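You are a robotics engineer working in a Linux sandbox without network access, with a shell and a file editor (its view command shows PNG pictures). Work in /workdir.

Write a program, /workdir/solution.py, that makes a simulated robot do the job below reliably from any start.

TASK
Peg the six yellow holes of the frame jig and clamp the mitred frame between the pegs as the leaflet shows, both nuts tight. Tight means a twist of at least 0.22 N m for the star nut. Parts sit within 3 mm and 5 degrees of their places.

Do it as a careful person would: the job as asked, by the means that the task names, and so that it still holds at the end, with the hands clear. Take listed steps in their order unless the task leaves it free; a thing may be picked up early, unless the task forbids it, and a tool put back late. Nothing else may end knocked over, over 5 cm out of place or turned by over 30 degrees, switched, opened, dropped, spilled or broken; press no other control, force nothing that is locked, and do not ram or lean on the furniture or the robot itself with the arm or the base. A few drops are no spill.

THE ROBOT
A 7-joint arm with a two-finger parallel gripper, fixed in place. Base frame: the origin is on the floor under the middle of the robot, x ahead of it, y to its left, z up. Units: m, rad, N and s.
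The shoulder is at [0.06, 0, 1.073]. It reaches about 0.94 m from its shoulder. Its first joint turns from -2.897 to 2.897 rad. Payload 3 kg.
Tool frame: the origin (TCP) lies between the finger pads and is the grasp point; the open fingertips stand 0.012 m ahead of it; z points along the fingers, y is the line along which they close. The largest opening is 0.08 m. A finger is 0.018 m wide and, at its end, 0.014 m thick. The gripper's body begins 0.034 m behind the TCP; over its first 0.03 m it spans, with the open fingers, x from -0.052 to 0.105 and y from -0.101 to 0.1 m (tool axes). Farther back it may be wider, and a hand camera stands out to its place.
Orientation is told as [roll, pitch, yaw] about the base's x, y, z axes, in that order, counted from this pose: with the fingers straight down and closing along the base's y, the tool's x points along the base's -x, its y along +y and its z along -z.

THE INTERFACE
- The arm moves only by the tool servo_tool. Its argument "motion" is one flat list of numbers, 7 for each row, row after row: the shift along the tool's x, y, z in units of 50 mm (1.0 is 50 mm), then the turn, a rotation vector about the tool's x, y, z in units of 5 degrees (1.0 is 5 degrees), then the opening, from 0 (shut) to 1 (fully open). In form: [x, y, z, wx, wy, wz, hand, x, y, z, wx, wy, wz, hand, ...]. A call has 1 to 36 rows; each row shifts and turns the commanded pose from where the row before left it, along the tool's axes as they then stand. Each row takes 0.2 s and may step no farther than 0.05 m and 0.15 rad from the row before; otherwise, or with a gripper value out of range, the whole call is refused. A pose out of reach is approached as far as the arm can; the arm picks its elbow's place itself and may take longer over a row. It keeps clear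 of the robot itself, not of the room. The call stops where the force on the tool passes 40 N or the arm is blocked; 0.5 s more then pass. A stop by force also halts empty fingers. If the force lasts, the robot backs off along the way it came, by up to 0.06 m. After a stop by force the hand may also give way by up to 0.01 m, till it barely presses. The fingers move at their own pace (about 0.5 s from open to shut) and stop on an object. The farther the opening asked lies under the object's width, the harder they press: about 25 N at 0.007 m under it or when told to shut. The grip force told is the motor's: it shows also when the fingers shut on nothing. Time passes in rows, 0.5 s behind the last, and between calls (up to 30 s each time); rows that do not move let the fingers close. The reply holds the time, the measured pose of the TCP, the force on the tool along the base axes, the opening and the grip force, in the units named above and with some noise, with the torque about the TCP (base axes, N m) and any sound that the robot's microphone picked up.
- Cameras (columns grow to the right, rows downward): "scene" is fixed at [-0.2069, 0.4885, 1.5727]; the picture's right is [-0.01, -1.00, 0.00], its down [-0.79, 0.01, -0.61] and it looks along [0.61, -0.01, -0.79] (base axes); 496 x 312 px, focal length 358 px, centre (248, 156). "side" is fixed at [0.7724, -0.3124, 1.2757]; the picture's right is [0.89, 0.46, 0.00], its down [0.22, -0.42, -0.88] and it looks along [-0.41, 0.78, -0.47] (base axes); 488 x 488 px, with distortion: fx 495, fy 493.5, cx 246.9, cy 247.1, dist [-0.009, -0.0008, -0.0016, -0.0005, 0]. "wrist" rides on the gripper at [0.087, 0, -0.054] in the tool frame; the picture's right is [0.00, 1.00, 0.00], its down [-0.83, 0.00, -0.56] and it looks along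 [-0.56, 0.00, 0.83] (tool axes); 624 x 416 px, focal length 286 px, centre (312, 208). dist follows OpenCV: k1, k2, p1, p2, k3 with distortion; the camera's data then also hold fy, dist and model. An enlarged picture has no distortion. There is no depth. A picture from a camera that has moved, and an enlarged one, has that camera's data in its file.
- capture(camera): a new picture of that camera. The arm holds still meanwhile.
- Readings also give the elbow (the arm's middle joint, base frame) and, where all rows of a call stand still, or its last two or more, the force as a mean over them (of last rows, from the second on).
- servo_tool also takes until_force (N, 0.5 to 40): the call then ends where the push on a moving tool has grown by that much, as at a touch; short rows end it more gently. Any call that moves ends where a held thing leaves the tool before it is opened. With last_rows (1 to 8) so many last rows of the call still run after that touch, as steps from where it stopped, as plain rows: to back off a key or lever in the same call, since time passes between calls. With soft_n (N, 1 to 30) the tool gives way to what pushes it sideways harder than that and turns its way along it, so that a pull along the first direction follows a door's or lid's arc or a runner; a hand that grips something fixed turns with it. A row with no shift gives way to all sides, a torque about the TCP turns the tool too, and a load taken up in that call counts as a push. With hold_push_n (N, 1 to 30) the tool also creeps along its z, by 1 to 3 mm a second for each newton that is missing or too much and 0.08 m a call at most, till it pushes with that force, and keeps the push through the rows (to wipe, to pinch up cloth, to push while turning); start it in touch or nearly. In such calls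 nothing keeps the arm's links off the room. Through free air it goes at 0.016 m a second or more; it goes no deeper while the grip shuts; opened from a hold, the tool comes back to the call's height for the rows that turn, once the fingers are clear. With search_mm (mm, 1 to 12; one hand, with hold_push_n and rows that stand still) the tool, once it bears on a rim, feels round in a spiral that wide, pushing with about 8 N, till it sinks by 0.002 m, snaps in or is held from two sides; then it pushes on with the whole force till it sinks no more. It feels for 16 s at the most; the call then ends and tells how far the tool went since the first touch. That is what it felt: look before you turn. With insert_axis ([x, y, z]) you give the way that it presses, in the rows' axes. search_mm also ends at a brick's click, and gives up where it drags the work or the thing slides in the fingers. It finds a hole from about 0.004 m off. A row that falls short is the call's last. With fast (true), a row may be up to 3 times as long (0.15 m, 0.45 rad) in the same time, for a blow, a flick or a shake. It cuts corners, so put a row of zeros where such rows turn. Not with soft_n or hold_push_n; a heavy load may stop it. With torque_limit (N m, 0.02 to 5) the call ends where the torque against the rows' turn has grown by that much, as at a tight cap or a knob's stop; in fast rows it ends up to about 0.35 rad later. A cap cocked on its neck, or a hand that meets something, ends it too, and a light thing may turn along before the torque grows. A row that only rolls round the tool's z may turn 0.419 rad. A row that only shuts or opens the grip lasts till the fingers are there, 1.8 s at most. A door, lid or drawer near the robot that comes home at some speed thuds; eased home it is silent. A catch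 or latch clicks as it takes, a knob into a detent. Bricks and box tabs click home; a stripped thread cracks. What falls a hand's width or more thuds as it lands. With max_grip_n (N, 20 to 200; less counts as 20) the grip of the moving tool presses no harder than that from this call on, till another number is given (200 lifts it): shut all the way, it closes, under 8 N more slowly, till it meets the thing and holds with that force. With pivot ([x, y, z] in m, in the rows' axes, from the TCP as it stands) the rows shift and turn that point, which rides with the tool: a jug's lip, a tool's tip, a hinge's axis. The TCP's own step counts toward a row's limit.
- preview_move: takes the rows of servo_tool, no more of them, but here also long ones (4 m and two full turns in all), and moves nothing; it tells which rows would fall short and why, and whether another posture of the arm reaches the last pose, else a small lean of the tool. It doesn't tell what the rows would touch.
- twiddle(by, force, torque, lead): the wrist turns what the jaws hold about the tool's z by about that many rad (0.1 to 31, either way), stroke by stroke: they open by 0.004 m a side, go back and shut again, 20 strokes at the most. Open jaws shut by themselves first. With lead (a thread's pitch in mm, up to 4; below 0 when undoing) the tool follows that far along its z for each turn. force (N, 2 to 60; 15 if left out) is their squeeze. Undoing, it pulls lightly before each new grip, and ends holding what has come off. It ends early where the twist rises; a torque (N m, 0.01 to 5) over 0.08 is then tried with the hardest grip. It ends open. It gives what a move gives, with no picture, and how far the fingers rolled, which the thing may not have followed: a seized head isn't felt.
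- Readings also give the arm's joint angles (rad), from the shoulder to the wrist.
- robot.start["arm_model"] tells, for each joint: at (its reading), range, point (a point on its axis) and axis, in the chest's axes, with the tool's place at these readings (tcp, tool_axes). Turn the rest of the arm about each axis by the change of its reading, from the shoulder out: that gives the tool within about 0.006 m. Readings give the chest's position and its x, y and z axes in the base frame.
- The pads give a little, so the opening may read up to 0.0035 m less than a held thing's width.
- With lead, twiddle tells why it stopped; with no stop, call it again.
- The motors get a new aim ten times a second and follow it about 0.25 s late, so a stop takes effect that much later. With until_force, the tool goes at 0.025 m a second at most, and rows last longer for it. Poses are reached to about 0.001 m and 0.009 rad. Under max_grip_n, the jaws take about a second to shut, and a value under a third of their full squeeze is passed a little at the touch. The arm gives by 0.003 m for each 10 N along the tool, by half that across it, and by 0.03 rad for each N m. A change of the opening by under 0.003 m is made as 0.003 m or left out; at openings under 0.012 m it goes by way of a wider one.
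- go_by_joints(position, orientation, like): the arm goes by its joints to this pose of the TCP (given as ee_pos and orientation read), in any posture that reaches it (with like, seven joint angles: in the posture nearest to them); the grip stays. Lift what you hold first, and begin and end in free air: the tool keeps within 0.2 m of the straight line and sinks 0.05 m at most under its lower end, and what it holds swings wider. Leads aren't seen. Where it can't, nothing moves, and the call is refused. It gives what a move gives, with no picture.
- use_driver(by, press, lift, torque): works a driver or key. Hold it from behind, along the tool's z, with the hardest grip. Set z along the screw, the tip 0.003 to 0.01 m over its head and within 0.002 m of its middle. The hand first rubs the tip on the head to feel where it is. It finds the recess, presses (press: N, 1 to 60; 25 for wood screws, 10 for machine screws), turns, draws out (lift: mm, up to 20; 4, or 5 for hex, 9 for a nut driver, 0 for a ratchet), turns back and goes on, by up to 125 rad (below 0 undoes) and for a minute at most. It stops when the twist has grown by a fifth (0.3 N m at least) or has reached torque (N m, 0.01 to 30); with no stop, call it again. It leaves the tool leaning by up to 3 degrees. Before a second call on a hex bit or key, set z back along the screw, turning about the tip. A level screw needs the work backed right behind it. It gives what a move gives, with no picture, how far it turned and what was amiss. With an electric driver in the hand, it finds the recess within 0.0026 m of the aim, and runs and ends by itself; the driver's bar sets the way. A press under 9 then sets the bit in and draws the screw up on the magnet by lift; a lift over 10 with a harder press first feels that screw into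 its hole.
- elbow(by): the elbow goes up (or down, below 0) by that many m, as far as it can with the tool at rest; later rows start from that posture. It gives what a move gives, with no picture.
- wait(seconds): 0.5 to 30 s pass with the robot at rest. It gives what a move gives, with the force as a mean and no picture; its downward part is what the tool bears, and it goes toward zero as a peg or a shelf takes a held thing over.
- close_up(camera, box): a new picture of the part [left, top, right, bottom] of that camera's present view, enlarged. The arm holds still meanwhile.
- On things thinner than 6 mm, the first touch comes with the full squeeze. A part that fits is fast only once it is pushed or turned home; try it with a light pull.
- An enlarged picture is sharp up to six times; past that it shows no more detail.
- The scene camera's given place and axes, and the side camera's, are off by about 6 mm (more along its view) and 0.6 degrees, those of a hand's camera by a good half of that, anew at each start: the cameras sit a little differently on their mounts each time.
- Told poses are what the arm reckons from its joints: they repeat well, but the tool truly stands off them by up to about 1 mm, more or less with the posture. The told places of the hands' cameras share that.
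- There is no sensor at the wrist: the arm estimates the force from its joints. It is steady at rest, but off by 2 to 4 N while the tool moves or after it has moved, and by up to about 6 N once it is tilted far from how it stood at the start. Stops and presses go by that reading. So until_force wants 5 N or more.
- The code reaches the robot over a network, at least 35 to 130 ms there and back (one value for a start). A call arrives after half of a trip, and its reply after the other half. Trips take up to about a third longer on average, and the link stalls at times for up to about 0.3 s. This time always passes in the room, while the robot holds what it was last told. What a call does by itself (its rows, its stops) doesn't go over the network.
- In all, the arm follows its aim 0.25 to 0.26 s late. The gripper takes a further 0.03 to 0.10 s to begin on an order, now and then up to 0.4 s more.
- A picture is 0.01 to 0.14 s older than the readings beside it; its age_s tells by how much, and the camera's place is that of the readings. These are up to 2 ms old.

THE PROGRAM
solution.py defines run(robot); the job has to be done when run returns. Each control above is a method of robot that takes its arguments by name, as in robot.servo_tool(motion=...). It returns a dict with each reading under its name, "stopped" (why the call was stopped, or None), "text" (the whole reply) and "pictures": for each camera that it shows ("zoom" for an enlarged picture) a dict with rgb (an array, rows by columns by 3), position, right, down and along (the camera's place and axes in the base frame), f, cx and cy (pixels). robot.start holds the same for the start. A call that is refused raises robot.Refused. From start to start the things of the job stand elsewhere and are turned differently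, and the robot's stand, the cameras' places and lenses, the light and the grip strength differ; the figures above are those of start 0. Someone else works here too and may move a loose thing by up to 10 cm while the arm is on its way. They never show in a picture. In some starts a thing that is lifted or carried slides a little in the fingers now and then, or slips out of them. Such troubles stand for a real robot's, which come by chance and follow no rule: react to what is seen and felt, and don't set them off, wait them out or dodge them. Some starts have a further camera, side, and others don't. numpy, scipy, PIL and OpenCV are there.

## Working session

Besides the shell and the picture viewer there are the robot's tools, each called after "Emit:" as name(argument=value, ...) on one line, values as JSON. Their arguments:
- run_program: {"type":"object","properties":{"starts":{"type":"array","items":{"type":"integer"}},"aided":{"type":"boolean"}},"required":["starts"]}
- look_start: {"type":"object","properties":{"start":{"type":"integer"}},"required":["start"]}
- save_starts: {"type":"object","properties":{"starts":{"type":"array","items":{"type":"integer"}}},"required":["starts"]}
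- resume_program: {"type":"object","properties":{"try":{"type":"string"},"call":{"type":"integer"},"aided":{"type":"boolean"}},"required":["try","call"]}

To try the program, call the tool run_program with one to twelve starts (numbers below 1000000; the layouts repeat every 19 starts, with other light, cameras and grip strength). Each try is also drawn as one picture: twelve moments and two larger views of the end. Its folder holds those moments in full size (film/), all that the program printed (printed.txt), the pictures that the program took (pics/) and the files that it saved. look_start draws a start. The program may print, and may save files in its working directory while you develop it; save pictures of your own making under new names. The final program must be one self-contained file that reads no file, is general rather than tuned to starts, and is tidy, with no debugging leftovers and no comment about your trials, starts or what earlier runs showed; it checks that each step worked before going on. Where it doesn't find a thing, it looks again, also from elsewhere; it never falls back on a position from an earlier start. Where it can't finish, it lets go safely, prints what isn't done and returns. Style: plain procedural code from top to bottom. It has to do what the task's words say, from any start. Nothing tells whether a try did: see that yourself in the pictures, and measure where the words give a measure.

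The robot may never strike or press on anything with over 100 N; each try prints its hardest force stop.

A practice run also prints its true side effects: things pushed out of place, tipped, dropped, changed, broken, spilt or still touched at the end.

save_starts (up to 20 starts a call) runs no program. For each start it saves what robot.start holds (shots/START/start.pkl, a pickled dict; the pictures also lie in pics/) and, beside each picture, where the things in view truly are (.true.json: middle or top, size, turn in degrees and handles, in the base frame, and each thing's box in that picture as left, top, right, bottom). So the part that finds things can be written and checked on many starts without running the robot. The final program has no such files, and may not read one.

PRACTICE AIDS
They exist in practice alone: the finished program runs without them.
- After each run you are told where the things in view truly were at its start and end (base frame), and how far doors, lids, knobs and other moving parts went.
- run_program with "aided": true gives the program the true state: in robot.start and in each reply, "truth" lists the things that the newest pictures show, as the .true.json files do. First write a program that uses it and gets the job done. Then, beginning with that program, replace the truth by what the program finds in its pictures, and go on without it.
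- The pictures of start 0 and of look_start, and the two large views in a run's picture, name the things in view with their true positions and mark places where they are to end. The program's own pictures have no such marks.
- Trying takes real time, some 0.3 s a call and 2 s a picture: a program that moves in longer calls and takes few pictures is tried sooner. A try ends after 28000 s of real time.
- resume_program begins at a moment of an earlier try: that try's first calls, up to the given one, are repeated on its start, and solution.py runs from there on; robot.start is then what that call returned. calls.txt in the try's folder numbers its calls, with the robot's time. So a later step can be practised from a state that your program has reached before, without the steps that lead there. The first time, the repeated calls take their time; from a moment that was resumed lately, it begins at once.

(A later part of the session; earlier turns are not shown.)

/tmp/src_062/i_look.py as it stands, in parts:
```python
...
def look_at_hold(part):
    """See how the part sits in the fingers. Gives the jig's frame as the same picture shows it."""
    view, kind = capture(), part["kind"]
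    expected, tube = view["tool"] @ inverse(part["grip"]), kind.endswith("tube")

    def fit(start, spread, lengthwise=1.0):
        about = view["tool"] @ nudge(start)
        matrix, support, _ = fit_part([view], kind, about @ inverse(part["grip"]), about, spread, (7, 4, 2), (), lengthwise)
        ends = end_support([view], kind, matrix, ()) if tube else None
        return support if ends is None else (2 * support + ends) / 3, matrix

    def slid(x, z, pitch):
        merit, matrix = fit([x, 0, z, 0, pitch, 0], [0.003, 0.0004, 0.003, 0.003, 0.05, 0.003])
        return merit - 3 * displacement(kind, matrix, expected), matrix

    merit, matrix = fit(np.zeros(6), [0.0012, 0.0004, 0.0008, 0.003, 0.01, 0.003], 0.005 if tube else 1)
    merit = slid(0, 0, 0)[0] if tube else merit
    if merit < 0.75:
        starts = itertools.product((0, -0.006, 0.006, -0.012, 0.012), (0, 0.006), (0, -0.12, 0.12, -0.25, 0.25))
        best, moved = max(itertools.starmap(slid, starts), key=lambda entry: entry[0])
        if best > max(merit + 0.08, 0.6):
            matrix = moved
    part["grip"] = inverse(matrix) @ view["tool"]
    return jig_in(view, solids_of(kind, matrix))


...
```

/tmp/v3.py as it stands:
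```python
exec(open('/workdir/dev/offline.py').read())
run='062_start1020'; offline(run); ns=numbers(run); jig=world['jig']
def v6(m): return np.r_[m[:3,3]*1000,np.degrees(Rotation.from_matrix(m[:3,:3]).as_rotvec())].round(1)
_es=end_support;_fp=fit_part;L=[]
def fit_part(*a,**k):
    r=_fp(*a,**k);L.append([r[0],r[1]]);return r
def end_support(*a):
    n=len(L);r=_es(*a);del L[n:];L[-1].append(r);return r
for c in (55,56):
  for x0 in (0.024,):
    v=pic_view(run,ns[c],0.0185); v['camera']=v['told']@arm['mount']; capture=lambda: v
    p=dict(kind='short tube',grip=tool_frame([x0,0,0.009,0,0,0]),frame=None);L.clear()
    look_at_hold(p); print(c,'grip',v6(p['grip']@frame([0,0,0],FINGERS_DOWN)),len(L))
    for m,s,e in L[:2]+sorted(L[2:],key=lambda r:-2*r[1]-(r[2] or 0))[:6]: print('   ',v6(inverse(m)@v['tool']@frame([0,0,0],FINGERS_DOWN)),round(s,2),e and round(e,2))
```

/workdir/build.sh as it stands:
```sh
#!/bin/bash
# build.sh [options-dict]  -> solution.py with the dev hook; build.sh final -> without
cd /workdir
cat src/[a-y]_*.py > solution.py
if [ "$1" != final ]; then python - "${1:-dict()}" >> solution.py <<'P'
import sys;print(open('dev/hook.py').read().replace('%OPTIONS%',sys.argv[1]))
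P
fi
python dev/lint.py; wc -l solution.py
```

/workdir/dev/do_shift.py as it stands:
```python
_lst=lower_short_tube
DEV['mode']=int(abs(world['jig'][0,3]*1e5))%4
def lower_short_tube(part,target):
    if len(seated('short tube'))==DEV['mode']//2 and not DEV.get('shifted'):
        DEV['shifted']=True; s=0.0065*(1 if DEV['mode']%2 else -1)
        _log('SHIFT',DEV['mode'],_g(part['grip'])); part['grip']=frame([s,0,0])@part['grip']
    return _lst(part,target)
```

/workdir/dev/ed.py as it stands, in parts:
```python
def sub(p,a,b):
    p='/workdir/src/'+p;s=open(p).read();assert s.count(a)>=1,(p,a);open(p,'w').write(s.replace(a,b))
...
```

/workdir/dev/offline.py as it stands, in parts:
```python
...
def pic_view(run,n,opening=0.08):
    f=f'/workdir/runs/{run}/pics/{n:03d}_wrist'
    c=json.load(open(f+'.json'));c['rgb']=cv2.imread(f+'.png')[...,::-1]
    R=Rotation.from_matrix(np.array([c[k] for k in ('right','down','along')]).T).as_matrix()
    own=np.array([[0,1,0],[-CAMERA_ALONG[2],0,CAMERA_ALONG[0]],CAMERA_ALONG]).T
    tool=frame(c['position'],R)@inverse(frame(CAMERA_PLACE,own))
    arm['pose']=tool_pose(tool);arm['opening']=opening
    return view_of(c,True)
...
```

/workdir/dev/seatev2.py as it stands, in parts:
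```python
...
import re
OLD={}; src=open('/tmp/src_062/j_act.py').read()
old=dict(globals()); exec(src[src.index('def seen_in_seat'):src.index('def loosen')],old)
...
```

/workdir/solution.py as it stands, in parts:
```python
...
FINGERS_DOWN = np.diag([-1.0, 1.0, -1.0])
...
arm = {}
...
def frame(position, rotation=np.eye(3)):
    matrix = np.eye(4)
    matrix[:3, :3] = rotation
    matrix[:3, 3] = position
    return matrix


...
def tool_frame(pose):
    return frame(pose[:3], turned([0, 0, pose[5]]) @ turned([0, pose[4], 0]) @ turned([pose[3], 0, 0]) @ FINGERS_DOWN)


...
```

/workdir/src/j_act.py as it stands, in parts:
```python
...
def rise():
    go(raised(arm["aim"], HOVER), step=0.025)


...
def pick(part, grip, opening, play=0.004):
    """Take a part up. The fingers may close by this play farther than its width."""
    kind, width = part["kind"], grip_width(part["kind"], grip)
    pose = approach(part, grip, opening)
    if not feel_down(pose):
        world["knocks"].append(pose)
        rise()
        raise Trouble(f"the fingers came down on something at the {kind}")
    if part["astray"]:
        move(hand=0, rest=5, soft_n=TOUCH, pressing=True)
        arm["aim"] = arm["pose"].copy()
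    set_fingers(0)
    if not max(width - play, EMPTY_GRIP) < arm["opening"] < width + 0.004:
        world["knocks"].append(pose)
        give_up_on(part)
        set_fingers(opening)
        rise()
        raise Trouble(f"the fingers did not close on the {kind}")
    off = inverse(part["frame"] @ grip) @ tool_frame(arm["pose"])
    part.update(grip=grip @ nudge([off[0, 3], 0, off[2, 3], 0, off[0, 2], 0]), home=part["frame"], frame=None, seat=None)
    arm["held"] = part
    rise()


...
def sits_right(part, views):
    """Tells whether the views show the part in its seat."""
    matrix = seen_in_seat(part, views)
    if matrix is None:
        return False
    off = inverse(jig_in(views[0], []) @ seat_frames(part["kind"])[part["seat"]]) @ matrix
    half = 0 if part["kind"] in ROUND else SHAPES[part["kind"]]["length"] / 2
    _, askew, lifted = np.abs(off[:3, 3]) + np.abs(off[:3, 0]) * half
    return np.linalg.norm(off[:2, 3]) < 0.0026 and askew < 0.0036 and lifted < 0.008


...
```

```bash
cd /workdir; cat > /tmp/e6.py <<'EOF'
exec(open('dev/ed.py').read())
sub('i_look.py','''    """See how the part sits in the fingers. Gives the jig's frame as the same picture shows it."""''',
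'''    """See how the part sits in the fingers. Gives the jig's frame as the same picture shows it.

    It takes clear evidence to believe that the part has slid from where it was gripped; after that the best fit counts.
    """''')
sub('i_look.py','''        if best > max(merit + 0.08, 0.6):
            matrix = moved
''','''        if best > max(merit + (0 if part["has slid"] else 0.08), 0.6):
            matrix, part["has slid"] = moved, True
''')
sub('j_act.py','''    arm["held"] = part
    rise()''','''    arm["held"], part["has slid"] = part, False
    rise()''')
sub('j_act.py','''    return np.linalg.norm(off[:2, 3]) < 0.0026 and askew < 0.0036 and lifted < 0.008''',
'''    limit = 0.003 if part["kind"] == "short tube" else 0.0026
    return np.linalg.norm(off[:2, 3]) < limit and askew < 0.0036 and lifted < 0.008''')
EOF
python /tmp/e6.py; cat > /tmp/v5.py <<'EOF'
exec(open('/tmp/v3.py').read().split('for c in')[0])
v=pic_view(run,ns[56],0.0185); v['camera']=v['told']@arm['mount']; capture=lambda: v
for flag in (False,True):
    p={'kind':'short tube','grip':tool_frame([0.0176,-0.0005,0.0102,0,-0.02,0]),'frame':None,'has slid':flag}
    look_at_hold(p); print(flag,v6(p['grip']@frame([0,0,0],FINGERS_DOWN)))
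EOF
OMP_NUM_THREADS=1 python /tmp/v5.py; ./build.sh final;  awk 'length>130 {print FILENAME": "FNR": "length}' src/*.py; sed -n '/^def seen_in_seat/,/^def free_bridges/p' solution.py
```

```text
False [23.5 -0.8  8.3  0.  -0.8  0.2]
True [23.5 -0.8  8.3  0.  -0.8  0.2]
2188 solution.py
def seen_in_seat(part, views):
    """The frame of a part in or by its seat as the views show its upper half, or None.

    A tube may lie askew. A long one can slide till both its mitres are joined; a short one can ride up on a long one.
    """
    def upper(_, points):
        return points[:, 2] > part["frame"][2, 3]

    kind, solids, best = part["kind"], higher(known_solids(part)[2:], part["frame"]), (FAINT, None)
    slides, length = kind == "long tube" and len(seated("short tube")) < 2, SHAPES[kind]["length"]
    spread, steps = [0.005, 0.005, 0.0002, 1e-6, 1e-6, 1e-6 if kind == "peg" else 0.3], [np.zeros(6)]
    if "tube" in kind:
        spread[0] = 0.005 if slides else 1e-6
        steps += [[0, (left + right) / 2, 0, 0, 0, (right - left) / length]
                  for left, right in ((0.004, 0.004), (0, 0.005), (0.005, 0), (0.004, 0.009), (0.009, 0.004))]
    if kind == "short tube":
        spread = [0.001, 0.005, 0.002, 1e-6, 0.05, 0.3]
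        steps += [[0, 0, 0.009, 0, end * 0.018 / length, 0] for end in (-1, 1)]
    for step, along in itertools.product(steps if views else (), (0, -0.005, 0.005, -0.01, 0.01) if slides else (0,)):
        guess = part["frame"] @ frame([along, 0, 0]) @ nudge(step)
        matrix, support, _ = fit_part(views, kind, guess, guess, spread, (6, 3, 2), solids, in_sight=upper)
        if slides:
            support = (support + fit_part(views, kind, matrix, matrix, [1e-6] * 6, (2,), solids, 0, upper)[1]) / 2
        best = max(best, (support - 10 * displacement(kind, guess, part["frame"]), matrix), key=lambda fit: fit[0])
        if best[0] > SURE:
            break
    return along_mitres(part, best[1], views) if kind == "short tube" and len(views) > 1 and best[0] > FAINT else best[1]


def along_mitres(part, matrix, views):
    """This frame of a short tube, shifted along the tube to where the views show the lines of its mitres."""
    def on_top(_, points):
        return points[:, 2] > part["frame"][2, 3] + 0.005

    solids, fits = higher(known_solids(part)[2:], frame([0, 0, 0.012]) @ part["frame"]), []
    for along in (0, -0.0025, 0.0025, -0.005, 0.005):
        guess = matrix @ frame([along, 0, 0])
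        fitted, support, _ = fit_part(views, part["kind"], guess, guess, [0.002] + [1e-6] * 5, (3, 2), solids, 0, on_top)
        fits.append((support - 10 * displacement(part["kind"], fitted, matrix), fitted))
    return max([(0.5, matrix), *fits], key=lambda fit: fit[0])[1]


def sits_right(part, views):
    """Tells whether the views show the part in its seat."""
    matrix = seen_in_seat(part, views)
    if matrix is None:
        return False
    off = inverse(jig_in(views[0], []) @ seat_frames(part["kind"])[part["seat"]]) @ matrix
    half = 0 if part["kind"] in ROUND else SHAPES[part["kind"]]["length"] / 2
    _, askew, lifted = np.abs(off[:3, 3]) + np.abs(off[:3, 0]) * half
    limit = 0.003 if part["kind"] == "short tube" else 0.0026
    return np.linalg.norm(off[:2, 3]) < limit and askew < 0.0036 and lifted < 0.008


def loosen(*parts):
    """Count seated parts of one kind as astray, and with them the parts that lie on them or between their mitres."""
    kinds = {"long tube": ("short tube", "bridge"), "short tube": ("bridge",)}.get(parts[0]["kind"], ())
    for part in itertools.chain(parts, *map(seated, kinds)):
        part.update(seat=None, astray=True)


def check_seat(part, views):
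    """Where the views do not show a part in its seat, look from more sides; if it is not there, it counts as loose again."""
    if sits_right(part, views):
        return
    views = views_round(part["frame"][:3, 3], 0.22, 3)
    matrix = seen_in_seat(part, views)
    half_hidden = matrix is None and part["kind"] == "long tube" and seated("bridge")
    if not (half_hidden or sits_right(part, views)):
        loosen(part)
        part["frame"] = matrix
        if matrix is None:
            forget(part)
        raise Trouble(f"the {part['kind']} is not in its place")


def free_bridges():
```

```bash
cd /workdir && ./build.sh final && wc -l solution.py && rm -rf /tmp/src_064 && cp -r src /tmp/src_064 && cp solution.py /tmp/solution_064.py && ls runs | tail -5
```

```text
2188 solution.py
2188 solution.py
063_start92
063_start93
063_start94
063_start95
063_start96
```

Emit:
run_program(starts=[1040,1041,1042,1043,1044,1045,1046,1047,1048,1049])

```text
start 1040: the program ran to its end; ended at 784 s after 293 calls; force stops 0; side effects: none; picture: runs/064_start1040/film.png
truly, at the start (base frame, m): locating peg middle [0.405, 0.085, 0.772], turned -90.0 degrees; locating peg middle [0.453, 0.085, 0.772], turned -90.0 degrees; locating peg middle [0.501, 0.085, 0.772], turned -90.0 degrees; locating peg middle [0.549, 0.085, 0.772], turned -90.0 degrees; locating peg middle [0.597, 0.085, 0.772], turned -90.0 degrees; locating peg middle [0.645, 0.085, 0.772], turned -90.0 degrees; long mitred tube middle [0.636, 0.132, 0.75], turned 0.0 degrees; long mitred tube middle [0.597, 0.183, 0.75], turned -4.0 degrees; short mitred tube middle [0.403, -0.003, 0.75], turned -126.0 degrees; short mitred tube middle [0.445, 0.178, 0.75], turned -88.0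 degrees; clamp bridge middle [0.454, -0.338, 0.748], turned -10.0 degrees; clamp bridge middle [0.685, -0.288, 0.748], turned 18.0 degrees; star nut middle [0.513, -0.302, 0.751], turned -81.0 degrees; star nut middle [0.603, -0.35, 0.751], turned -112.0 degrees; grill rod middle [0.45, 0.355, 0.76], turned 0.0 degrees; grill rod middle [0.45, 0.315, 0.76], turned 0.0 degrees
truly, at the end (base frame, m): locating peg middle [0.52, -0.21, 0.788], turned -90.0 degrees; locating peg middle [0.62, -0.06, 0.788], turned -91.0 degrees; locating peg middle [0.62, -0.16, 0.788], turned -87.0 degrees; locating peg middle [0.47, -0.06, 0.788], turned -91.0 degrees; locating peg middle [0.47, -0.16, 0.788], turned -90.0 degrees; locating peg middle [0.57, -0.01, 0.788], turned -90.0 degrees; long mitred tube middle [0.597, -0.11, 0.79], turned 91.0 degrees; long mitred tube middle [0.492, -0.11, 0.79], turned -90.0 degrees; short mitred tube middle [0.545, -0.187, 0.79], turned 0.0 degrees; short mitred tube middle [0.544, -0.032, 0.79], turned -180.0 degrees; clamp bridge middle [0.545, -0.15, 0.808], turned -90.0 degrees; clamp bridge middle [0.544, -0.069, 0.808], turned 90.0 degrees; star nut middle [0.545, -0.07, 0.827], turned -127.0 degrees; star nut middle [0.545, -0.15, 0.827], turned -138.0 degrees; leaflet middle [0.878, -0.028, 0.873], turned -88.0 degrees; pointed upright middle [0.472, -0.46, 0.752], turned -90.0 degrees
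truly, parts that move: left fixture clamp lever turns from 0 (shut) to 98 (open) degrees: 98 at the start, 98 to 98 on the way, 98 at the end; left fixture clamp plunger slides from -1 (shut) to 14 (open) mm: 12.1 at the start, 12.1 to 12.1 on the way, 12.1 at the end
Not done: 1 of 2 short tubes are seen in place.

start 1041: the program ran to its end; ended at 756 s after 278 calls; force stops 0; side effects: none; picture: runs/064_start1041/film.png
truly, at the start (base frame, m): locating peg middle [0.156, 0.417, 0.772], turned -45.0 degrees; locating peg middle [0.19, 0.451, 0.772], turned -45.0 degrees; locating peg middle [0.223, 0.485, 0.772], turned -45.0 degrees; locating peg middle [0.257, 0.519, 0.772], turned -45.0 degrees; locating peg middle [0.291, 0.553, 0.772], turned -45.0 degrees; locating peg middle [0.325, 0.587, 0.772], turned -45.0 degrees; long mitred tube middle [0.243, 0.574, 0.75], turned 48.0 degrees; long mitred tube middle [0.183, 0.654, 0.75], turned -126.0 degrees; short mitred tube middle [0.267, 0.322, 0.75], turned -34.0 degrees; short mitred tube middle [0.369, 0.699, 0.75], turned 157.0 degrees; clamp bridge middle [0.393, 0.151, 0.748], turned 45.0 degrees; clamp bridge middle [0.724, 0.234, 0.748], turned -137.0 degrees; star nut middle [0.474, 0.214, 0.751], turned -139.0 degrees; star nut middle [0.572, 0.242, 0.751], turned -171.0 degrees; leaflet middle [0.634, 0.528, 0.873], turned -44.0 degrees; grill rod middle [0.053, 0.583, 0.76], turned 45.0 degrees
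truly, at the end (base frame, m): locating peg middle [0.445, 0.29, 0.788], turned -45.0 degrees; locating peg middle [0.481, 0.396, 0.788], turned -46.0 degrees; locating peg middle [0.304, 0.36, 0.788], turned -45.0 degrees; locating peg middle [0.375, 0.29, 0.788], turned -45.0 degrees; locating peg middle [0.41, 0.467, 0.788], turned -46.0 degrees; locating peg middle [0.339, 0.467, 0.788], turned -45.0 degrees; long mitred tube middle [0.429, 0.416, 0.79], turned 135.0 degrees; long mitred tube middle [0.355, 0.341, 0.79], turned -45.0 degrees; short mitred tube middle [0.447, 0.324, 0.79], turned 45.0 degrees; short mitred tube middle [0.337, 0.433, 0.79], turned -135.0 degrees; clamp bridge middle [0.42, 0.35, 0.808], turned 135.0 degrees; clamp bridge middle [0.364, 0.406, 0.808], turned -45.0 degrees; star nut middle [0.421, 0.35, 0.827], turned 139.0 degrees; star nut middle [0.364, 0.407, 0.827], turned 152.0 degrees; leaflet middle [0.634, 0.528, 0.873], turned -44.0 degrees; pointed upright middle [0.589, 0.08, 0.752], turned -45.0 degrees
truly, parts that move: left fixture clamp lever turns from 0 (shut) to 98 (open) degrees: 98 at the start, 98 to 98 on the way, 98 at the end; left fixture clamp plunger slides from -1 (shut) to 14 (open) mm: 12.1 at the start, 12.1 to 12.1 on the way, 12.1 at the end
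The frame is clamped in the jig and both nuts are tight.

start 1042: the program ran to its end; ended at 763 s after 299 calls; force stops 0; side effects: none; picture: runs/064_start1042/film.png
truly, at the start (base frame, m): locating peg middle [0.156, 0.488, 0.772], turned -45.0 degrees; locating peg middle [0.19, 0.522, 0.772], turned -45.0 degrees; locating peg middle [0.223, 0.556, 0.772], turned -45.0 degrees; locating peg middle [0.257, 0.59, 0.772], turned -45.0 degrees; locating peg middle [0.291, 0.624, 0.772], turned -45.0 degrees; locating peg middle [0.325, 0.658, 0.772], turned -45.0 degrees; long mitred tube middle [0.269, 0.67, 0.75], turned 48.0 degrees; long mitred tube middle [0.23, 0.767, 0.75], turned -133.0 degrees; short mitred tube middle [0.126, 0.54, 0.75], turned 48.0 degrees; short mitred tube middle [0.125, 0.635, 0.75], turned -154.0 degrees; clamp bridge middle [0.302, 0.314, 0.748], turned -117.0 degrees; clamp bridge middle [0.454, 0.207, 0.748], turned -96.0 degrees; star nut middle [0.566, 0.312, 0.751], turned -46.0 degrees; star nut middle [0.654, 0.382, 0.751], turned -124.0 degrees; leaflet middle [0.55, 0.697, 0.873], turned -41.0 degrees
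truly, at the end (base frame, m): locating peg middle [0.304, 0.431, 0.788], turned -45.0 degrees; locating peg middle [0.339, 0.538, 0.788], turned -44.0 degrees; locating peg middle [0.41, 0.537, 0.788], turned -44.0 degrees; locating peg middle [0.481, 0.467, 0.788], turned -45.0 degrees; locating peg middle [0.375, 0.361, 0.788], turned -45.0 degrees; locating peg middle [0.445, 0.361, 0.788], turned -45.0 degrees; long mitred tube middle [0.429, 0.486, 0.79], turned 135.0 degrees; long mitred tube middle [0.355, 0.412, 0.79], turned -45.0 degrees; short mitred tube middle [0.447, 0.395, 0.79], turned 45.0 degrees; short mitred tube middle [0.338, 0.504, 0.79], turned -135.0 degrees; clamp bridge middle [0.42, 0.42, 0.808], turned -45.0 degrees; clamp bridge middle [0.364, 0.477, 0.808], turned -45.0 degrees; star nut middle [0.421, 0.421, 0.827], turned -86.0 degrees; star nut middle [0.364, 0.477, 0.827], turned -150.0 degrees; leaflet middle [0.55, 0.697, 0.873], turned -41.0 degrees
truly, parts that move: left fixture clamp lever turns from 0 (shut) to 98 (open) degrees: 98 at the start, 98 to 98 on the way, 98 at the end; left fixture clamp plunger slides from -1 (shut) to 14 (open) mm: 12.1 at the start, 12.1 to 12.1 on the way, 12.1 at the end
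Trying again: the long tube is not where it was.
Trying again: the short tube slipped out of the fingers.
The frame is clamped in the jig and both nuts are tight.

start 1043: the program ran to its end; ended at 722 s after 267 calls; force stops 0; side effects: none; picture: runs/064_start1043/film.png
truly, at the start (base frame, m): locating peg middle [0.262, 0.453, 0.772], turned -45.0 degrees; locating peg middle [0.296, 0.486, 0.772], turned -45.0 degrees; locating peg middle [0.33, 0.52, 0.772], turned -45.0 degrees; locating peg middle [0.363, 0.554, 0.772], turned -45.0 degrees; locating peg middle [0.397, 0.588, 0.772], turned -45.0 degrees; locating peg middle [0.431, 0.622, 0.772], turned -45.0 degrees; long mitred tube middle [0.703, 0.432, 0.75], turned 92.0 degrees; long mitred tube middle [0.346, 0.644, 0.75], turned -122.0 degrees; short mitred tube middle [0.6, 0.582, 0.75], turned 124.0 degrees; short mitred tube middle [0.175, 0.536, 0.75], turned 46.0 degrees; clamp bridge middle [0.323, 0.372, 0.748], turned 98.0 degrees; clamp bridge middle [0.576, 0.203, 0.748], turned -164.0 degrees; star nut middle [0.632, 0.26, 0.751], turned 174.0 degrees; star nut middle [0.723, 0.295, 0.751], turned -62.0 degrees; left fixture clamp lever middle [0.782, -0.011, 0.892], turned to 98.0 degrees (shut 0.0, open 98.0); left fixture clamp plunger middle [0.823, 0.006, 0.892], slid to 0.0121 (shut -0.001, open 0.014)
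truly, at the end (base frame, m): locating peg middle [0.587, 0.431, 0.788], turned -45.0 degrees; locating peg middle [0.481, 0.325, 0.788], turned -45.0 degrees; locating peg middle [0.445, 0.502, 0.788], turned -44.0 degrees; locating peg middle [0.516, 0.502, 0.788], turned -45.0 degrees; locating peg middle [0.41, 0.396, 0.788], turned -45.0 degrees; locating peg middle [0.552, 0.325, 0.788], turned -44.0 degrees; long mitred tube middle [0.536, 0.45, 0.79], turned 135.0 degrees; long mitred tube middle [0.461, 0.377, 0.79], turned -45.0 degrees; short mitred tube middle [0.444, 0.468, 0.79], turned -135.0 degrees; short mitred tube middle [0.552, 0.358, 0.79], turned 45.0 degrees; clamp bridge middle [0.526, 0.385, 0.808], turned 135.0 degrees; clamp bridge middle [0.47, 0.442, 0.808], turned 135.0 degrees; star nut middle [0.527, 0.385, 0.827], turned 147.0 degrees; star nut middle [0.47, 0.442, 0.827], turned -92.0 degrees; leaflet middle [0.682, 0.727, 0.873], turned -48.0 degrees
truly, parts that move: left fixture clamp lever turns from 0 (shut) to 98 (open) degrees: 98 at the start, 98 to 98 on the way, 98 at the end; left fixture clamp plunger slides from -1 (shut) to 14 (open) mm: 12.1 at the start, 12.1 to 12.1 on the way, 12.1 at the end
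The frame is clamped in the jig and both nuts are tight.

start 1044: the program ran to its end; ended at 749 s after 280 calls; force stops 0; side effects: none; picture: runs/064_start1044/film.png
truly, at the start (base frame, m): locating peg middle [0.505, 0.235, 0.772], turned -90.0 degrees; locating peg middle [0.553, 0.235, 0.772], turned -90.0 degrees; locating peg middle [0.601, 0.235, 0.772], turned -90.0 degrees; locating peg middle [0.649, 0.235, 0.772], turned -90.0 degrees; locating peg middle [0.697, 0.235, 0.772], turned -90.0 degrees; locating peg middle [0.745, 0.235, 0.772], turned -90.0 degrees; long mitred tube middle [0.73, 0.281, 0.75], turned 1.0 degrees; long mitred tube middle [0.731, 0.339, 0.75], turned -11.0 degrees; short mitred tube middle [0.445, 0.301, 0.75], turned 96.0 degrees; short mitred tube middle [0.564, 0.309, 0.75], turned 1.0 degrees; clamp bridge middle [0.513, 0.061, 0.748], turned -21.0 degrees; clamp bridge middle [0.577, -0.212, 0.748], turned -55.0 degrees; star nut middle [0.692, -0.174, 0.751], turned 73.0 degrees; star nut middle [0.71, -0.26, 0.751], turned 8.0 degrees; left fixture clamp lever middle [0.545, -0.461, 0.892], turned to 98.0 degrees (shut 0.0, open 98.0); pointed upright middle [0.572, -0.31, 0.752], turned -90.0 degrees
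truly, at the end (base frame, m): locating peg middle [0.57, -0.01, 0.788], turned -90.0 degrees; locating peg middle [0.57, 0.09, 0.788], turned -90.0 degrees; locating peg middle [0.72, -0.01, 0.788], turned -91.0 degrees; locating peg middle [0.67, 0.14, 0.788], turned -89.0 degrees; locating peg middle [0.72, 0.09, 0.788], turned -90.0 degrees; locating peg middle [0.62, -0.06, 0.788], turned -90.0 degrees; long mitred tube middle [0.698, 0.04, 0.79], turned 90.0 degrees; long mitred tube middle [0.592, 0.04, 0.79], turned -90.0 degrees; short mitred tube middle [0.644, 0.118, 0.79], turned 180.0 degrees; short mitred tube middle [0.645, -0.037, 0.79], turned 0.0 degrees; clamp bridge middle [0.644, 0.0, 0.808], turned -90.0 degrees; clamp bridge middle [0.645, 0.08, 0.808], turned -90.0 degrees; star nut middle [0.645, 0.0, 0.827], turned 43.0 degrees; star nut middle [0.645, 0.08, 0.827], turned -17.0 degrees; leaflet middle [0.947, 0.121, 0.873], turned -94.0 degrees; pointed upright middle [0.572, -0.31, 0.752], turned -90.0 degrees
truly, parts that move: left fixture clamp lever turns from 0 (shut) to 98 (open) degrees: 98 at the start, 98 to 98 on the way, 98 at the end; left fixture clamp plunger slides from -1 (shut) to 14 (open) mm: 12.1 at the start, 12.1 to 12.1 on the way, 12.1 at the end
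The frame is clamped in the jig and both nuts are tight.

start 1045: the program ran to its end; ended at 698 s after 257 calls; force stops 0; side effects: none; picture: runs/064_start1045/film.png
truly, at the start (base frame, m): locating peg middle [0.226, 0.488, 0.772], turned -45.0 degrees; locating peg middle [0.26, 0.522, 0.772], turned -45.0 degrees; locating peg middle [0.294, 0.556, 0.772], turned -45.0 degrees; locating peg middle [0.328, 0.59, 0.772], turned -45.0 degrees; locating peg middle [0.362, 0.624, 0.772], turned -45.0 degrees; locating peg middle [0.396, 0.658, 0.772], turned -45.0 degrees; long mitred tube middle [0.461, 0.684, 0.75], turned 133.0 degrees; long mitred tube middle [0.321, 0.763, 0.75], turned 36.0 degrees; short mitred tube middle [0.259, 0.613, 0.75], turned 46.0 degrees; short mitred tube middle [0.165, 0.628, 0.75], turned 51.0 degrees; clamp bridge middle [0.504, 0.244, 0.748], turned -119.0 degrees; clamp bridge middle [0.577, 0.161, 0.748], turned -21.0 degrees; star nut middle [0.633, 0.364, 0.751], turned -34.0 degrees; star nut middle [0.695, 0.306, 0.751], turned -74.0 degrees; grill rod middle [0.124, 0.654, 0.76], turned 45.0 degrees; grill rod middle [0.095, 0.682, 0.76], turned 45.0 degrees
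truly, at the end (base frame, m): locating peg middle [0.445, 0.361, 0.788], turned -45.0 degrees; locating peg middle [0.516, 0.361, 0.788], turned -45.0 degrees; locating peg middle [0.481, 0.538, 0.788], turned -45.0 degrees; locating peg middle [0.41, 0.537, 0.788], turned -45.0 degrees; locating peg middle [0.552, 0.467, 0.788], turned -45.0 degrees; locating peg middle [0.375, 0.431, 0.788], turned -46.0 degrees; long mitred tube middle [0.5, 0.486, 0.79], turned 135.0 degrees; long mitred tube middle [0.426, 0.412, 0.79], turned -44.0 degrees; short mitred tube middle [0.518, 0.394, 0.79], turned 45.0 degrees; short mitred tube middle [0.408, 0.504, 0.79], turned -135.0 degrees; clamp bridge middle [0.434, 0.477, 0.808], turned -45.0 degrees; clamp bridge middle [0.492, 0.421, 0.808], turned -45.0 degrees; star nut middle [0.491, 0.421, 0.827], turned -31.0 degrees; star nut middle [0.435, 0.477, 0.827], turned -87.0 degrees; leaflet middle [0.672, 0.722, 0.873], turned -49.0 degrees; pointed upright middle [0.659, 0.15, 0.752], turned -45.0 degrees
truly, parts that move: left fixture clamp lever turns from 0 (shut) to 98 (open) degrees: 98 at the start, 98 to 98 on the way, 98 at the end; left fixture clamp plunger slides from -1 (shut) to 14 (open) mm: 12.1 at the start, 12.1 to 12.1 on the way, 12.1 at the end
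The frame is clamped in the jig and both nuts are tight.

start 1046: the program ran to its end; ended at 741 s after 271 calls; force stops 0; side effects: none; picture: runs/064_start1046/film.png
truly, at the start (base frame, m): locating peg middle [0.262, 0.382, 0.772], turned -45.0 degrees; locating peg middle [0.296, 0.416, 0.772], turned -45.0 degrees; locating peg middle [0.33, 0.45, 0.772], turned -45.0 degrees; locating peg middle [0.363, 0.484, 0.772], turned -45.0 degrees; locating peg middle [0.397, 0.518, 0.772], turned -45.0 degrees; locating peg middle [0.431, 0.552, 0.772], turned -45.0 degrees; long mitred tube middle [0.363, 0.566, 0.75], turned 46.0 degrees; long mitred tube middle [0.307, 0.606, 0.75], turned -151.0 degrees; short mitred tube middle [0.231, 0.445, 0.75], turned 52.0 degrees; short mitred tube middle [0.168, 0.475, 0.75], turned -127.0 degrees; clamp bridge middle [0.628, 0.485, 0.748], turned -170.0 degrees; clamp bridge middle [0.452, 0.155, 0.748], turned 30.0 degrees; star nut middle [0.564, 0.177, 0.751], turned -161.0 degrees; star nut middle [0.747, 0.25, 0.751], turned -10.0 degrees; grill rod middle [0.159, 0.548, 0.76], turned 45.0 degrees; grill rod middle [0.131, 0.576, 0.76], turned 45.0 degrees
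truly, at the end (base frame, m): locating peg middle [0.587, 0.361, 0.788], turned -45.0 degrees; locating peg middle [0.445, 0.432, 0.788], turned -45.0 degrees; locating peg middle [0.516, 0.432, 0.788], turned -45.0 degrees; locating peg middle [0.41, 0.325, 0.788], turned -44.0 degrees; locating peg middle [0.481, 0.255, 0.788], turned -39.0 degrees; locating peg middle [0.552, 0.254, 0.788], turned -44.0 degrees; long mitred tube middle [0.461, 0.306, 0.79], turned -45.0 degrees; long mitred tube middle [0.535, 0.381, 0.79], turned 135.0 degrees; short mitred tube middle [0.553, 0.288, 0.79], turned 45.0 degrees; short mitred tube middle [0.443, 0.398, 0.79], turned -135.0 degrees; clamp bridge middle [0.527, 0.315, 0.808], turned 135.0 degrees; clamp bridge middle [0.47, 0.371, 0.808], turned 135.0 degrees; star nut middle [0.527, 0.315, 0.827], turned 143.0 degrees; star nut middle [0.47, 0.371, 0.827], turned -32.0 degrees; leaflet middle [0.752, 0.584, 0.873], turned -44.0 degrees
truly, parts that move: left fixture clamp lever turns from 0 (shut) to 98 (open) degrees: 98 at the start, 98 to 98 on the way, 98 at the end; left fixture clamp plunger slides from -1 (shut) to 14 (open) mm: 12.1 at the start, 12.1 to 12.1 on the way, 12.1 at the end
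The frame is clamped in the jig and both nuts are tight.

start 1047: the program ran to its end; ended at 740 s after 274 calls; force stops 0; side effects: none; picture: runs/064_start1047/film.png
truly, at the start (base frame, m): locating peg middle [0.262, 0.523, 0.772], turned -45.0 degrees; locating peg middle [0.296, 0.557, 0.772], turned -45.0 degrees; locating peg middle [0.33, 0.591, 0.772], turned -45.0 degrees; locating peg middle [0.363, 0.625, 0.772], turned -45.0 degrees; locating peg middle [0.397, 0.659, 0.772], turned -45.0 degrees; locating peg middle [0.431, 0.693, 0.772], turned -45.0 degrees; long mitred tube middle [0.355, 0.688, 0.75], turned 46.0 degrees; long mitred tube middle [0.298, 0.714, 0.75], turned 30.0 degrees; short mitred tube middle [0.372, 0.358, 0.75], turned 160.0 degrees; short mitred tube middle [0.202, 0.612, 0.75], turned 107.0 degrees; clamp bridge middle [0.69, 0.478, 0.748], turned -42.0 degrees; clamp bridge middle [0.648, 0.566, 0.748], turned 35.0 degrees; star nut middle [0.596, 0.331, 0.751], turned -62.0 degrees; star nut middle [0.664, 0.252, 0.751], turned -58.0 degrees; left fixture clamp lever middle [0.782, 0.06, 0.892], turned to 98.0 degrees (shut 0.0, open 98.0); pointed upright middle [0.695, 0.186, 0.752], turned -45.0 degrees
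truly, at the end (base frame, m): locating peg middle [0.587, 0.502, 0.788], turned -45.0 degrees; locating peg middle [0.41, 0.467, 0.788], turned -44.0 degrees; locating peg middle [0.516, 0.573, 0.788], turned -44.0 degrees; locating peg middle [0.481, 0.396, 0.788], turned -44.0 degrees; locating peg middle [0.445, 0.573, 0.788], turned -45.0 degrees; locating peg middle [0.552, 0.396, 0.788], turned -43.0 degrees; long mitred tube middle [0.536, 0.521, 0.79], turned 135.0 degrees; long mitred tube middle [0.461, 0.448, 0.79], turned -45.0 degrees; short mitred tube middle [0.445, 0.54, 0.79], turned -135.0 degrees; short mitred tube middle [0.553, 0.43, 0.79], turned 45.0 degrees; clamp bridge middle [0.47, 0.513, 0.808], turned -45.0 degrees; clamp bridge middle [0.527, 0.457, 0.808], turned 135.0 degrees; star nut middle [0.527, 0.456, 0.827], turned -89.0 degrees; star nut middle [0.47, 0.513, 0.827], turned -95.0 degrees; leaflet middle [0.714, 0.746, 0.873], turned -52.0 degrees; pointed upright middle [0.695, 0.186, 0.752], turned -45.0 degrees
truly, parts that move: left fixture clamp lever turns from 0 (shut) to 98 (open) degrees: 98 at the start, 98 to 98 on the way, 98 at the end; left fixture clamp plunger slides from -1 (shut) to 14 (open) mm: 12.1 at the start, 12.1 to 12.1 on the way, 12.1 at the end
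The frame is clamped in the jig and both nuts are tight.

start 1048: the program ran to its end; ended at 793 s after 293 calls; force stops 0; side effects: none; picture: runs/064_start1048/film.png
truly, at the start (base frame, m): locating peg middle [0.262, 0.453, 0.772], turned -45.0 degrees; locating peg middle [0.296, 0.486, 0.772], turned -45.0 degrees; locating peg middle [0.33, 0.52, 0.772], turned -45.0 degrees; locating peg middle [0.363, 0.554, 0.772], turned -45.0 degrees; locating peg middle [0.397, 0.588, 0.772], turned -45.0 degrees; locating peg middle [0.431, 0.622, 0.772], turned -45.0 degrees; long mitred tube middle [0.371, 0.645, 0.75], turned 48.0 degrees; long mitred tube middle [0.241, 0.657, 0.75], turned -134.0 degrees; short mitred tube middle [0.337, 0.355, 0.75], turned -22.0 degrees; short mitred tube middle [0.228, 0.536, 0.75], turned 14.0 degrees; clamp bridge middle [0.685, 0.485, 0.748], turned -135.0 degrees; clamp bridge middle [0.487, 0.224, 0.748], turned 45.0 degrees; star nut middle [0.636, 0.28, 0.751], turned -34.0 degrees; star nut middle [0.749, 0.383, 0.751], turned 46.0 degrees; grill rod middle [0.159, 0.619, 0.76], turned 45.0 degrees; grill rod middle [0.131, 0.647, 0.76], turned 45.0 degrees
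truly, at the end (base frame, m): locating peg middle [0.552, 0.325, 0.788], turned -44.0 degrees; locating peg middle [0.481, 0.325, 0.788], turned -45.0 degrees; locating peg middle [0.516, 0.502, 0.788], turned -45.0 degrees; locating peg middle [0.587, 0.432, 0.788], turned -46.0 degrees; locating peg middle [0.445, 0.502, 0.788], turned -46.0 degrees; locating peg middle [0.41, 0.396, 0.788], turned -45.0 degrees; long mitred tube middle [0.535, 0.451, 0.79], turned 135.0 degrees; long mitred tube middle [0.462, 0.376, 0.79], turned -45.0 degrees; short mitred tube middle [0.444, 0.469, 0.79], turned -135.0 degrees; short mitred tube middle [0.553, 0.359, 0.79], turned 45.0 degrees; clamp bridge middle [0.527, 0.384, 0.808], turned -45.0 degrees; clamp bridge middle [0.47, 0.442, 0.808], turned 135.0 degrees; star nut middle [0.47, 0.442, 0.827], turned -88.0 degrees; star nut middle [0.527, 0.385, 0.827], turned -33.0 degrees; leaflet middle [0.771, 0.631, 0.873], turned -51.0 degrees; pointed upright middle [0.695, 0.115, 0.752], turned -45.0 degrees
truly, parts that move: left fixture clamp plunger slides from -1 (shut) to 14 (open) mm: 12.1 at the start, 12.1 to 12.1 on the way, 12.1 at the end; left fixture clamp lever turns from 0 (shut) to 98 (open) degrees: 98 at the start, 98 to 98 on the way, 98 at the end
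The frame is clamped in the jig and both nuts are tight.

start 1049: the program ran to its end; ended at 741 s after 268 calls; force stops 0; side effects: none; picture: runs/064_start1049/film.png
truly, at the start (base frame, m): locating peg middle [0.226, 0.417, 0.772], turned -45.0 degrees; locating peg middle [0.26, 0.451, 0.772], turned -45.0 degrees; locating peg middle [0.294, 0.485, 0.772], turned -45.0 degrees; locating peg middle [0.328, 0.519, 0.772], turned -45.0 degrees; locating peg middle [0.362, 0.553, 0.772], turned -45.0 degrees; locating peg middle [0.396, 0.587, 0.772], turned -45.0 degrees; long mitred tube middle [0.563, 0.541, 0.75], turned 135.0 degrees; long mitred tube middle [0.269, 0.618, 0.75], turned -122.0 degrees; short mitred tube middle [0.297, 0.321, 0.75], turned -81.0 degrees; short mitred tube middle [0.185, 0.517, 0.75], turned 140.0 degrees; clamp bridge middle [0.584, 0.147, 0.748], turned 14.0 degrees; clamp bridge middle [0.496, 0.188, 0.748], turned -44.0 degrees; star nut middle [0.636, 0.406, 0.751], turned 47.0 degrees; star nut middle [0.648, 0.281, 0.751], turned -17.0 degrees; grill rod middle [0.095, 0.612, 0.76], turned 45.0 degrees; grill rod middle [0.067, 0.64, 0.76], turned 45.0 degrees
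truly, at the end (base frame, m): locating peg middle [0.41, 0.467, 0.788], turned -44.0 degrees; locating peg middle [0.552, 0.396, 0.788], turned -46.0 degrees; locating peg middle [0.445, 0.29, 0.788], turned -45.0 degrees; locating peg middle [0.481, 0.467, 0.788], turned -45.0 degrees; locating peg middle [0.516, 0.29, 0.788], turned -45.0 degrees; locating peg middle [0.375, 0.36, 0.788], turned -44.0 degrees; long mitred tube middle [0.5, 0.416, 0.79], turned 135.0 degrees; long mitred tube middle [0.426, 0.341, 0.79], turned -45.0 degrees; short mitred tube middle [0.518, 0.324, 0.79], turned 45.0 degrees; short mitred tube middle [0.409, 0.433, 0.79], turned -135.0 degrees; clamp bridge middle [0.435, 0.406, 0.808], turned 135.0 degrees; clamp bridge middle [0.491, 0.35, 0.808], turned -45.0 degrees; star nut middle [0.491, 0.35, 0.827], turned 21.0 degrees; star nut middle [0.435, 0.407, 0.827], turned -88.0 degrees; leaflet middle [0.738, 0.575, 0.873], turned -48.0 degrees
truly, parts that move: left fixture clamp lever turns from 0 (shut) to 98 (open) degrees: 98 at the start, 98 to 98 on the way, 98 at the end; left fixture clamp plunger slides from -1 (shut) to 14 (open) mm: 12.1 at the start, 12.1 to 12.1 on the way, 12.1 at the end
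The frame is clamped in the jig and both nuts are tight.
```

```bash
cd /workdir && cat runs/064_start1040/printed.txt && tail -30 runs/064_start1040/calls.txt | cut -c1-200 && ls runs/064_start1040/pics | tail -20 && grep -n "seen in place" -B40 -A25 solution.py
```

```text
Not done: 1 of 2 short tubes are seen in place.
264 428.5 s servo_tool
265 431.0 s servo_tool
266 493.8 s twiddle
267 555.1 s twiddle
268 590.9 s twiddle
269 591.8 s servo_tool
270 593.0 s servo_tool
271 595.3 s servo_tool
272 595.5 s capture
273 596.3 s servo_tool
274 599.0 s servo_tool
275 600.5 s servo_tool
276 601.8 s servo_tool
277 602.9 s elbow
278 604.7 s servo_tool
279 604.9 s capture
280 605.7 s servo_tool
281 608.3 s servo_tool
282 671.9 s twiddle
283 734.3 s twiddle
284 770.5 s twiddle
285 771.3 s servo_tool
286 772.6 s servo_tool
287 775.8 s servo_tool
288 776.0 s capture
289 778.2 s servo_tool
290 778.5 s capture
291 782.1 s servo_tool
292 782.3 s capture
293 783.8 s servo_tool
288_wrist.json
288_wrist.png
290_wrist.json
290_wrist.png
293_wrist.json
293_wrist.png
295_wrist.json
295_wrist.png
301_wrist.json
301_wrist.png
313_wrist.json
313_wrist.png
320_wrist.json
320_wrist.png
332_wrist.json
332_wrist.png
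334_wrist.json
334_wrist.png
336_wrist.json
336_wrist.png
2129-        check_frame()
2130-        world["checked"] = kind
2131-    else:
2132-        fit_next(kind)
2133-
2134-
2135-def recover():
2136-    """After a trouble: get clear, put down what is held, and see how things lie now."""
2137-    place = arm["pose"].copy()
2138-    if place[2] < world["jig"][2, 3] + 0.07:
2139-        move(raised(arm["aim"], HOVER), step=0.025)
2140-    empty_hand()
2141-    look_again(place)
2142-    world["checked"] = None
2143-
2144-
2145-def assemble():
2146-    """Take step after step till all parts are seated, or till it is plain that there is no headway."""
2147-    fewest, idle, in_vain, troubled = math.inf, 0, 0, False
2148-    while idle <= PATIENCE and in_vain < SEARCHES and arm["bumps"] < BUMPS and any(map(free_seats, SHAPES)):
2149-        try:
2150-            if troubled:
2151-                recover()
2152-                in_vain = in_vain + 1 if missing(next(filter(free_seats, SHAPES))) else 0
2153-            troubled = False
2154-            next_step()
2155-        except (Trouble, arm["robot"].Refused) as trouble:
2156-            print(f"Trying again: {trouble}.")
2157-            troubled = True
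2158-        left, idle = sum(len(free_seats(kind)) for kind in SHAPES), idle + 1
2159-        if left < fewest:
2160-            fewest, idle, in_vain = left, 0, 0
2161-
2162-
2163-def shortcomings():
2164-    """What is not as the job asks, by a last look from three sides and by what the wrist felt at the nuts."""
2165-    views, faults = views_round(world["jig"][:3, 3], 0.25, 3), []
2166-    for kind in SHAPES:
2167-        count = sum(sits_right(part, views) for part in seated(kind))
2168-        if count < SHAPES[kind]["count"]:
2169:            faults.append(f"{count} of {SHAPES[kind]['count']} {kind}s are seen in place")
2170-    return faults + ["a nut is not tight" for nut in seated("nut") if not nut["tight"]]
2171-
2172-
2173-def run(robot):
2174-    meet_robot(robot)
2175-    try:
2176-        survey()
2177-        assemble()
2178-        empty_hand()
2179-        faults = shortcomings()
2180-    except (Trouble, robot.Refused) as trouble:
2181-        faults = [str(trouble)]
2182-    if arm["held"]:
2183-        home = tool_pose(arm["held"]["home"] @ arm["held"]["grip"])
2184-        move(at_height(arm["aim"], home[2] + 0.12), raised(home, 0.12))
2185-        move(at_height(arm["aim"], home[2] - 0.002), step=0.005, until_force=TOUCH)
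2186-        set_fingers(arm["opening"] + RELEASE_PLAY)
2187-    move(at_height(arm["aim"], max(arm["aim"][2], robot.start["ee_pos"][2] - 0.08)))
2188-    print(f"Not done: {'; '.join(faults)}." if faults else "The frame is clamped in the jig and both nuts are tight.")
```

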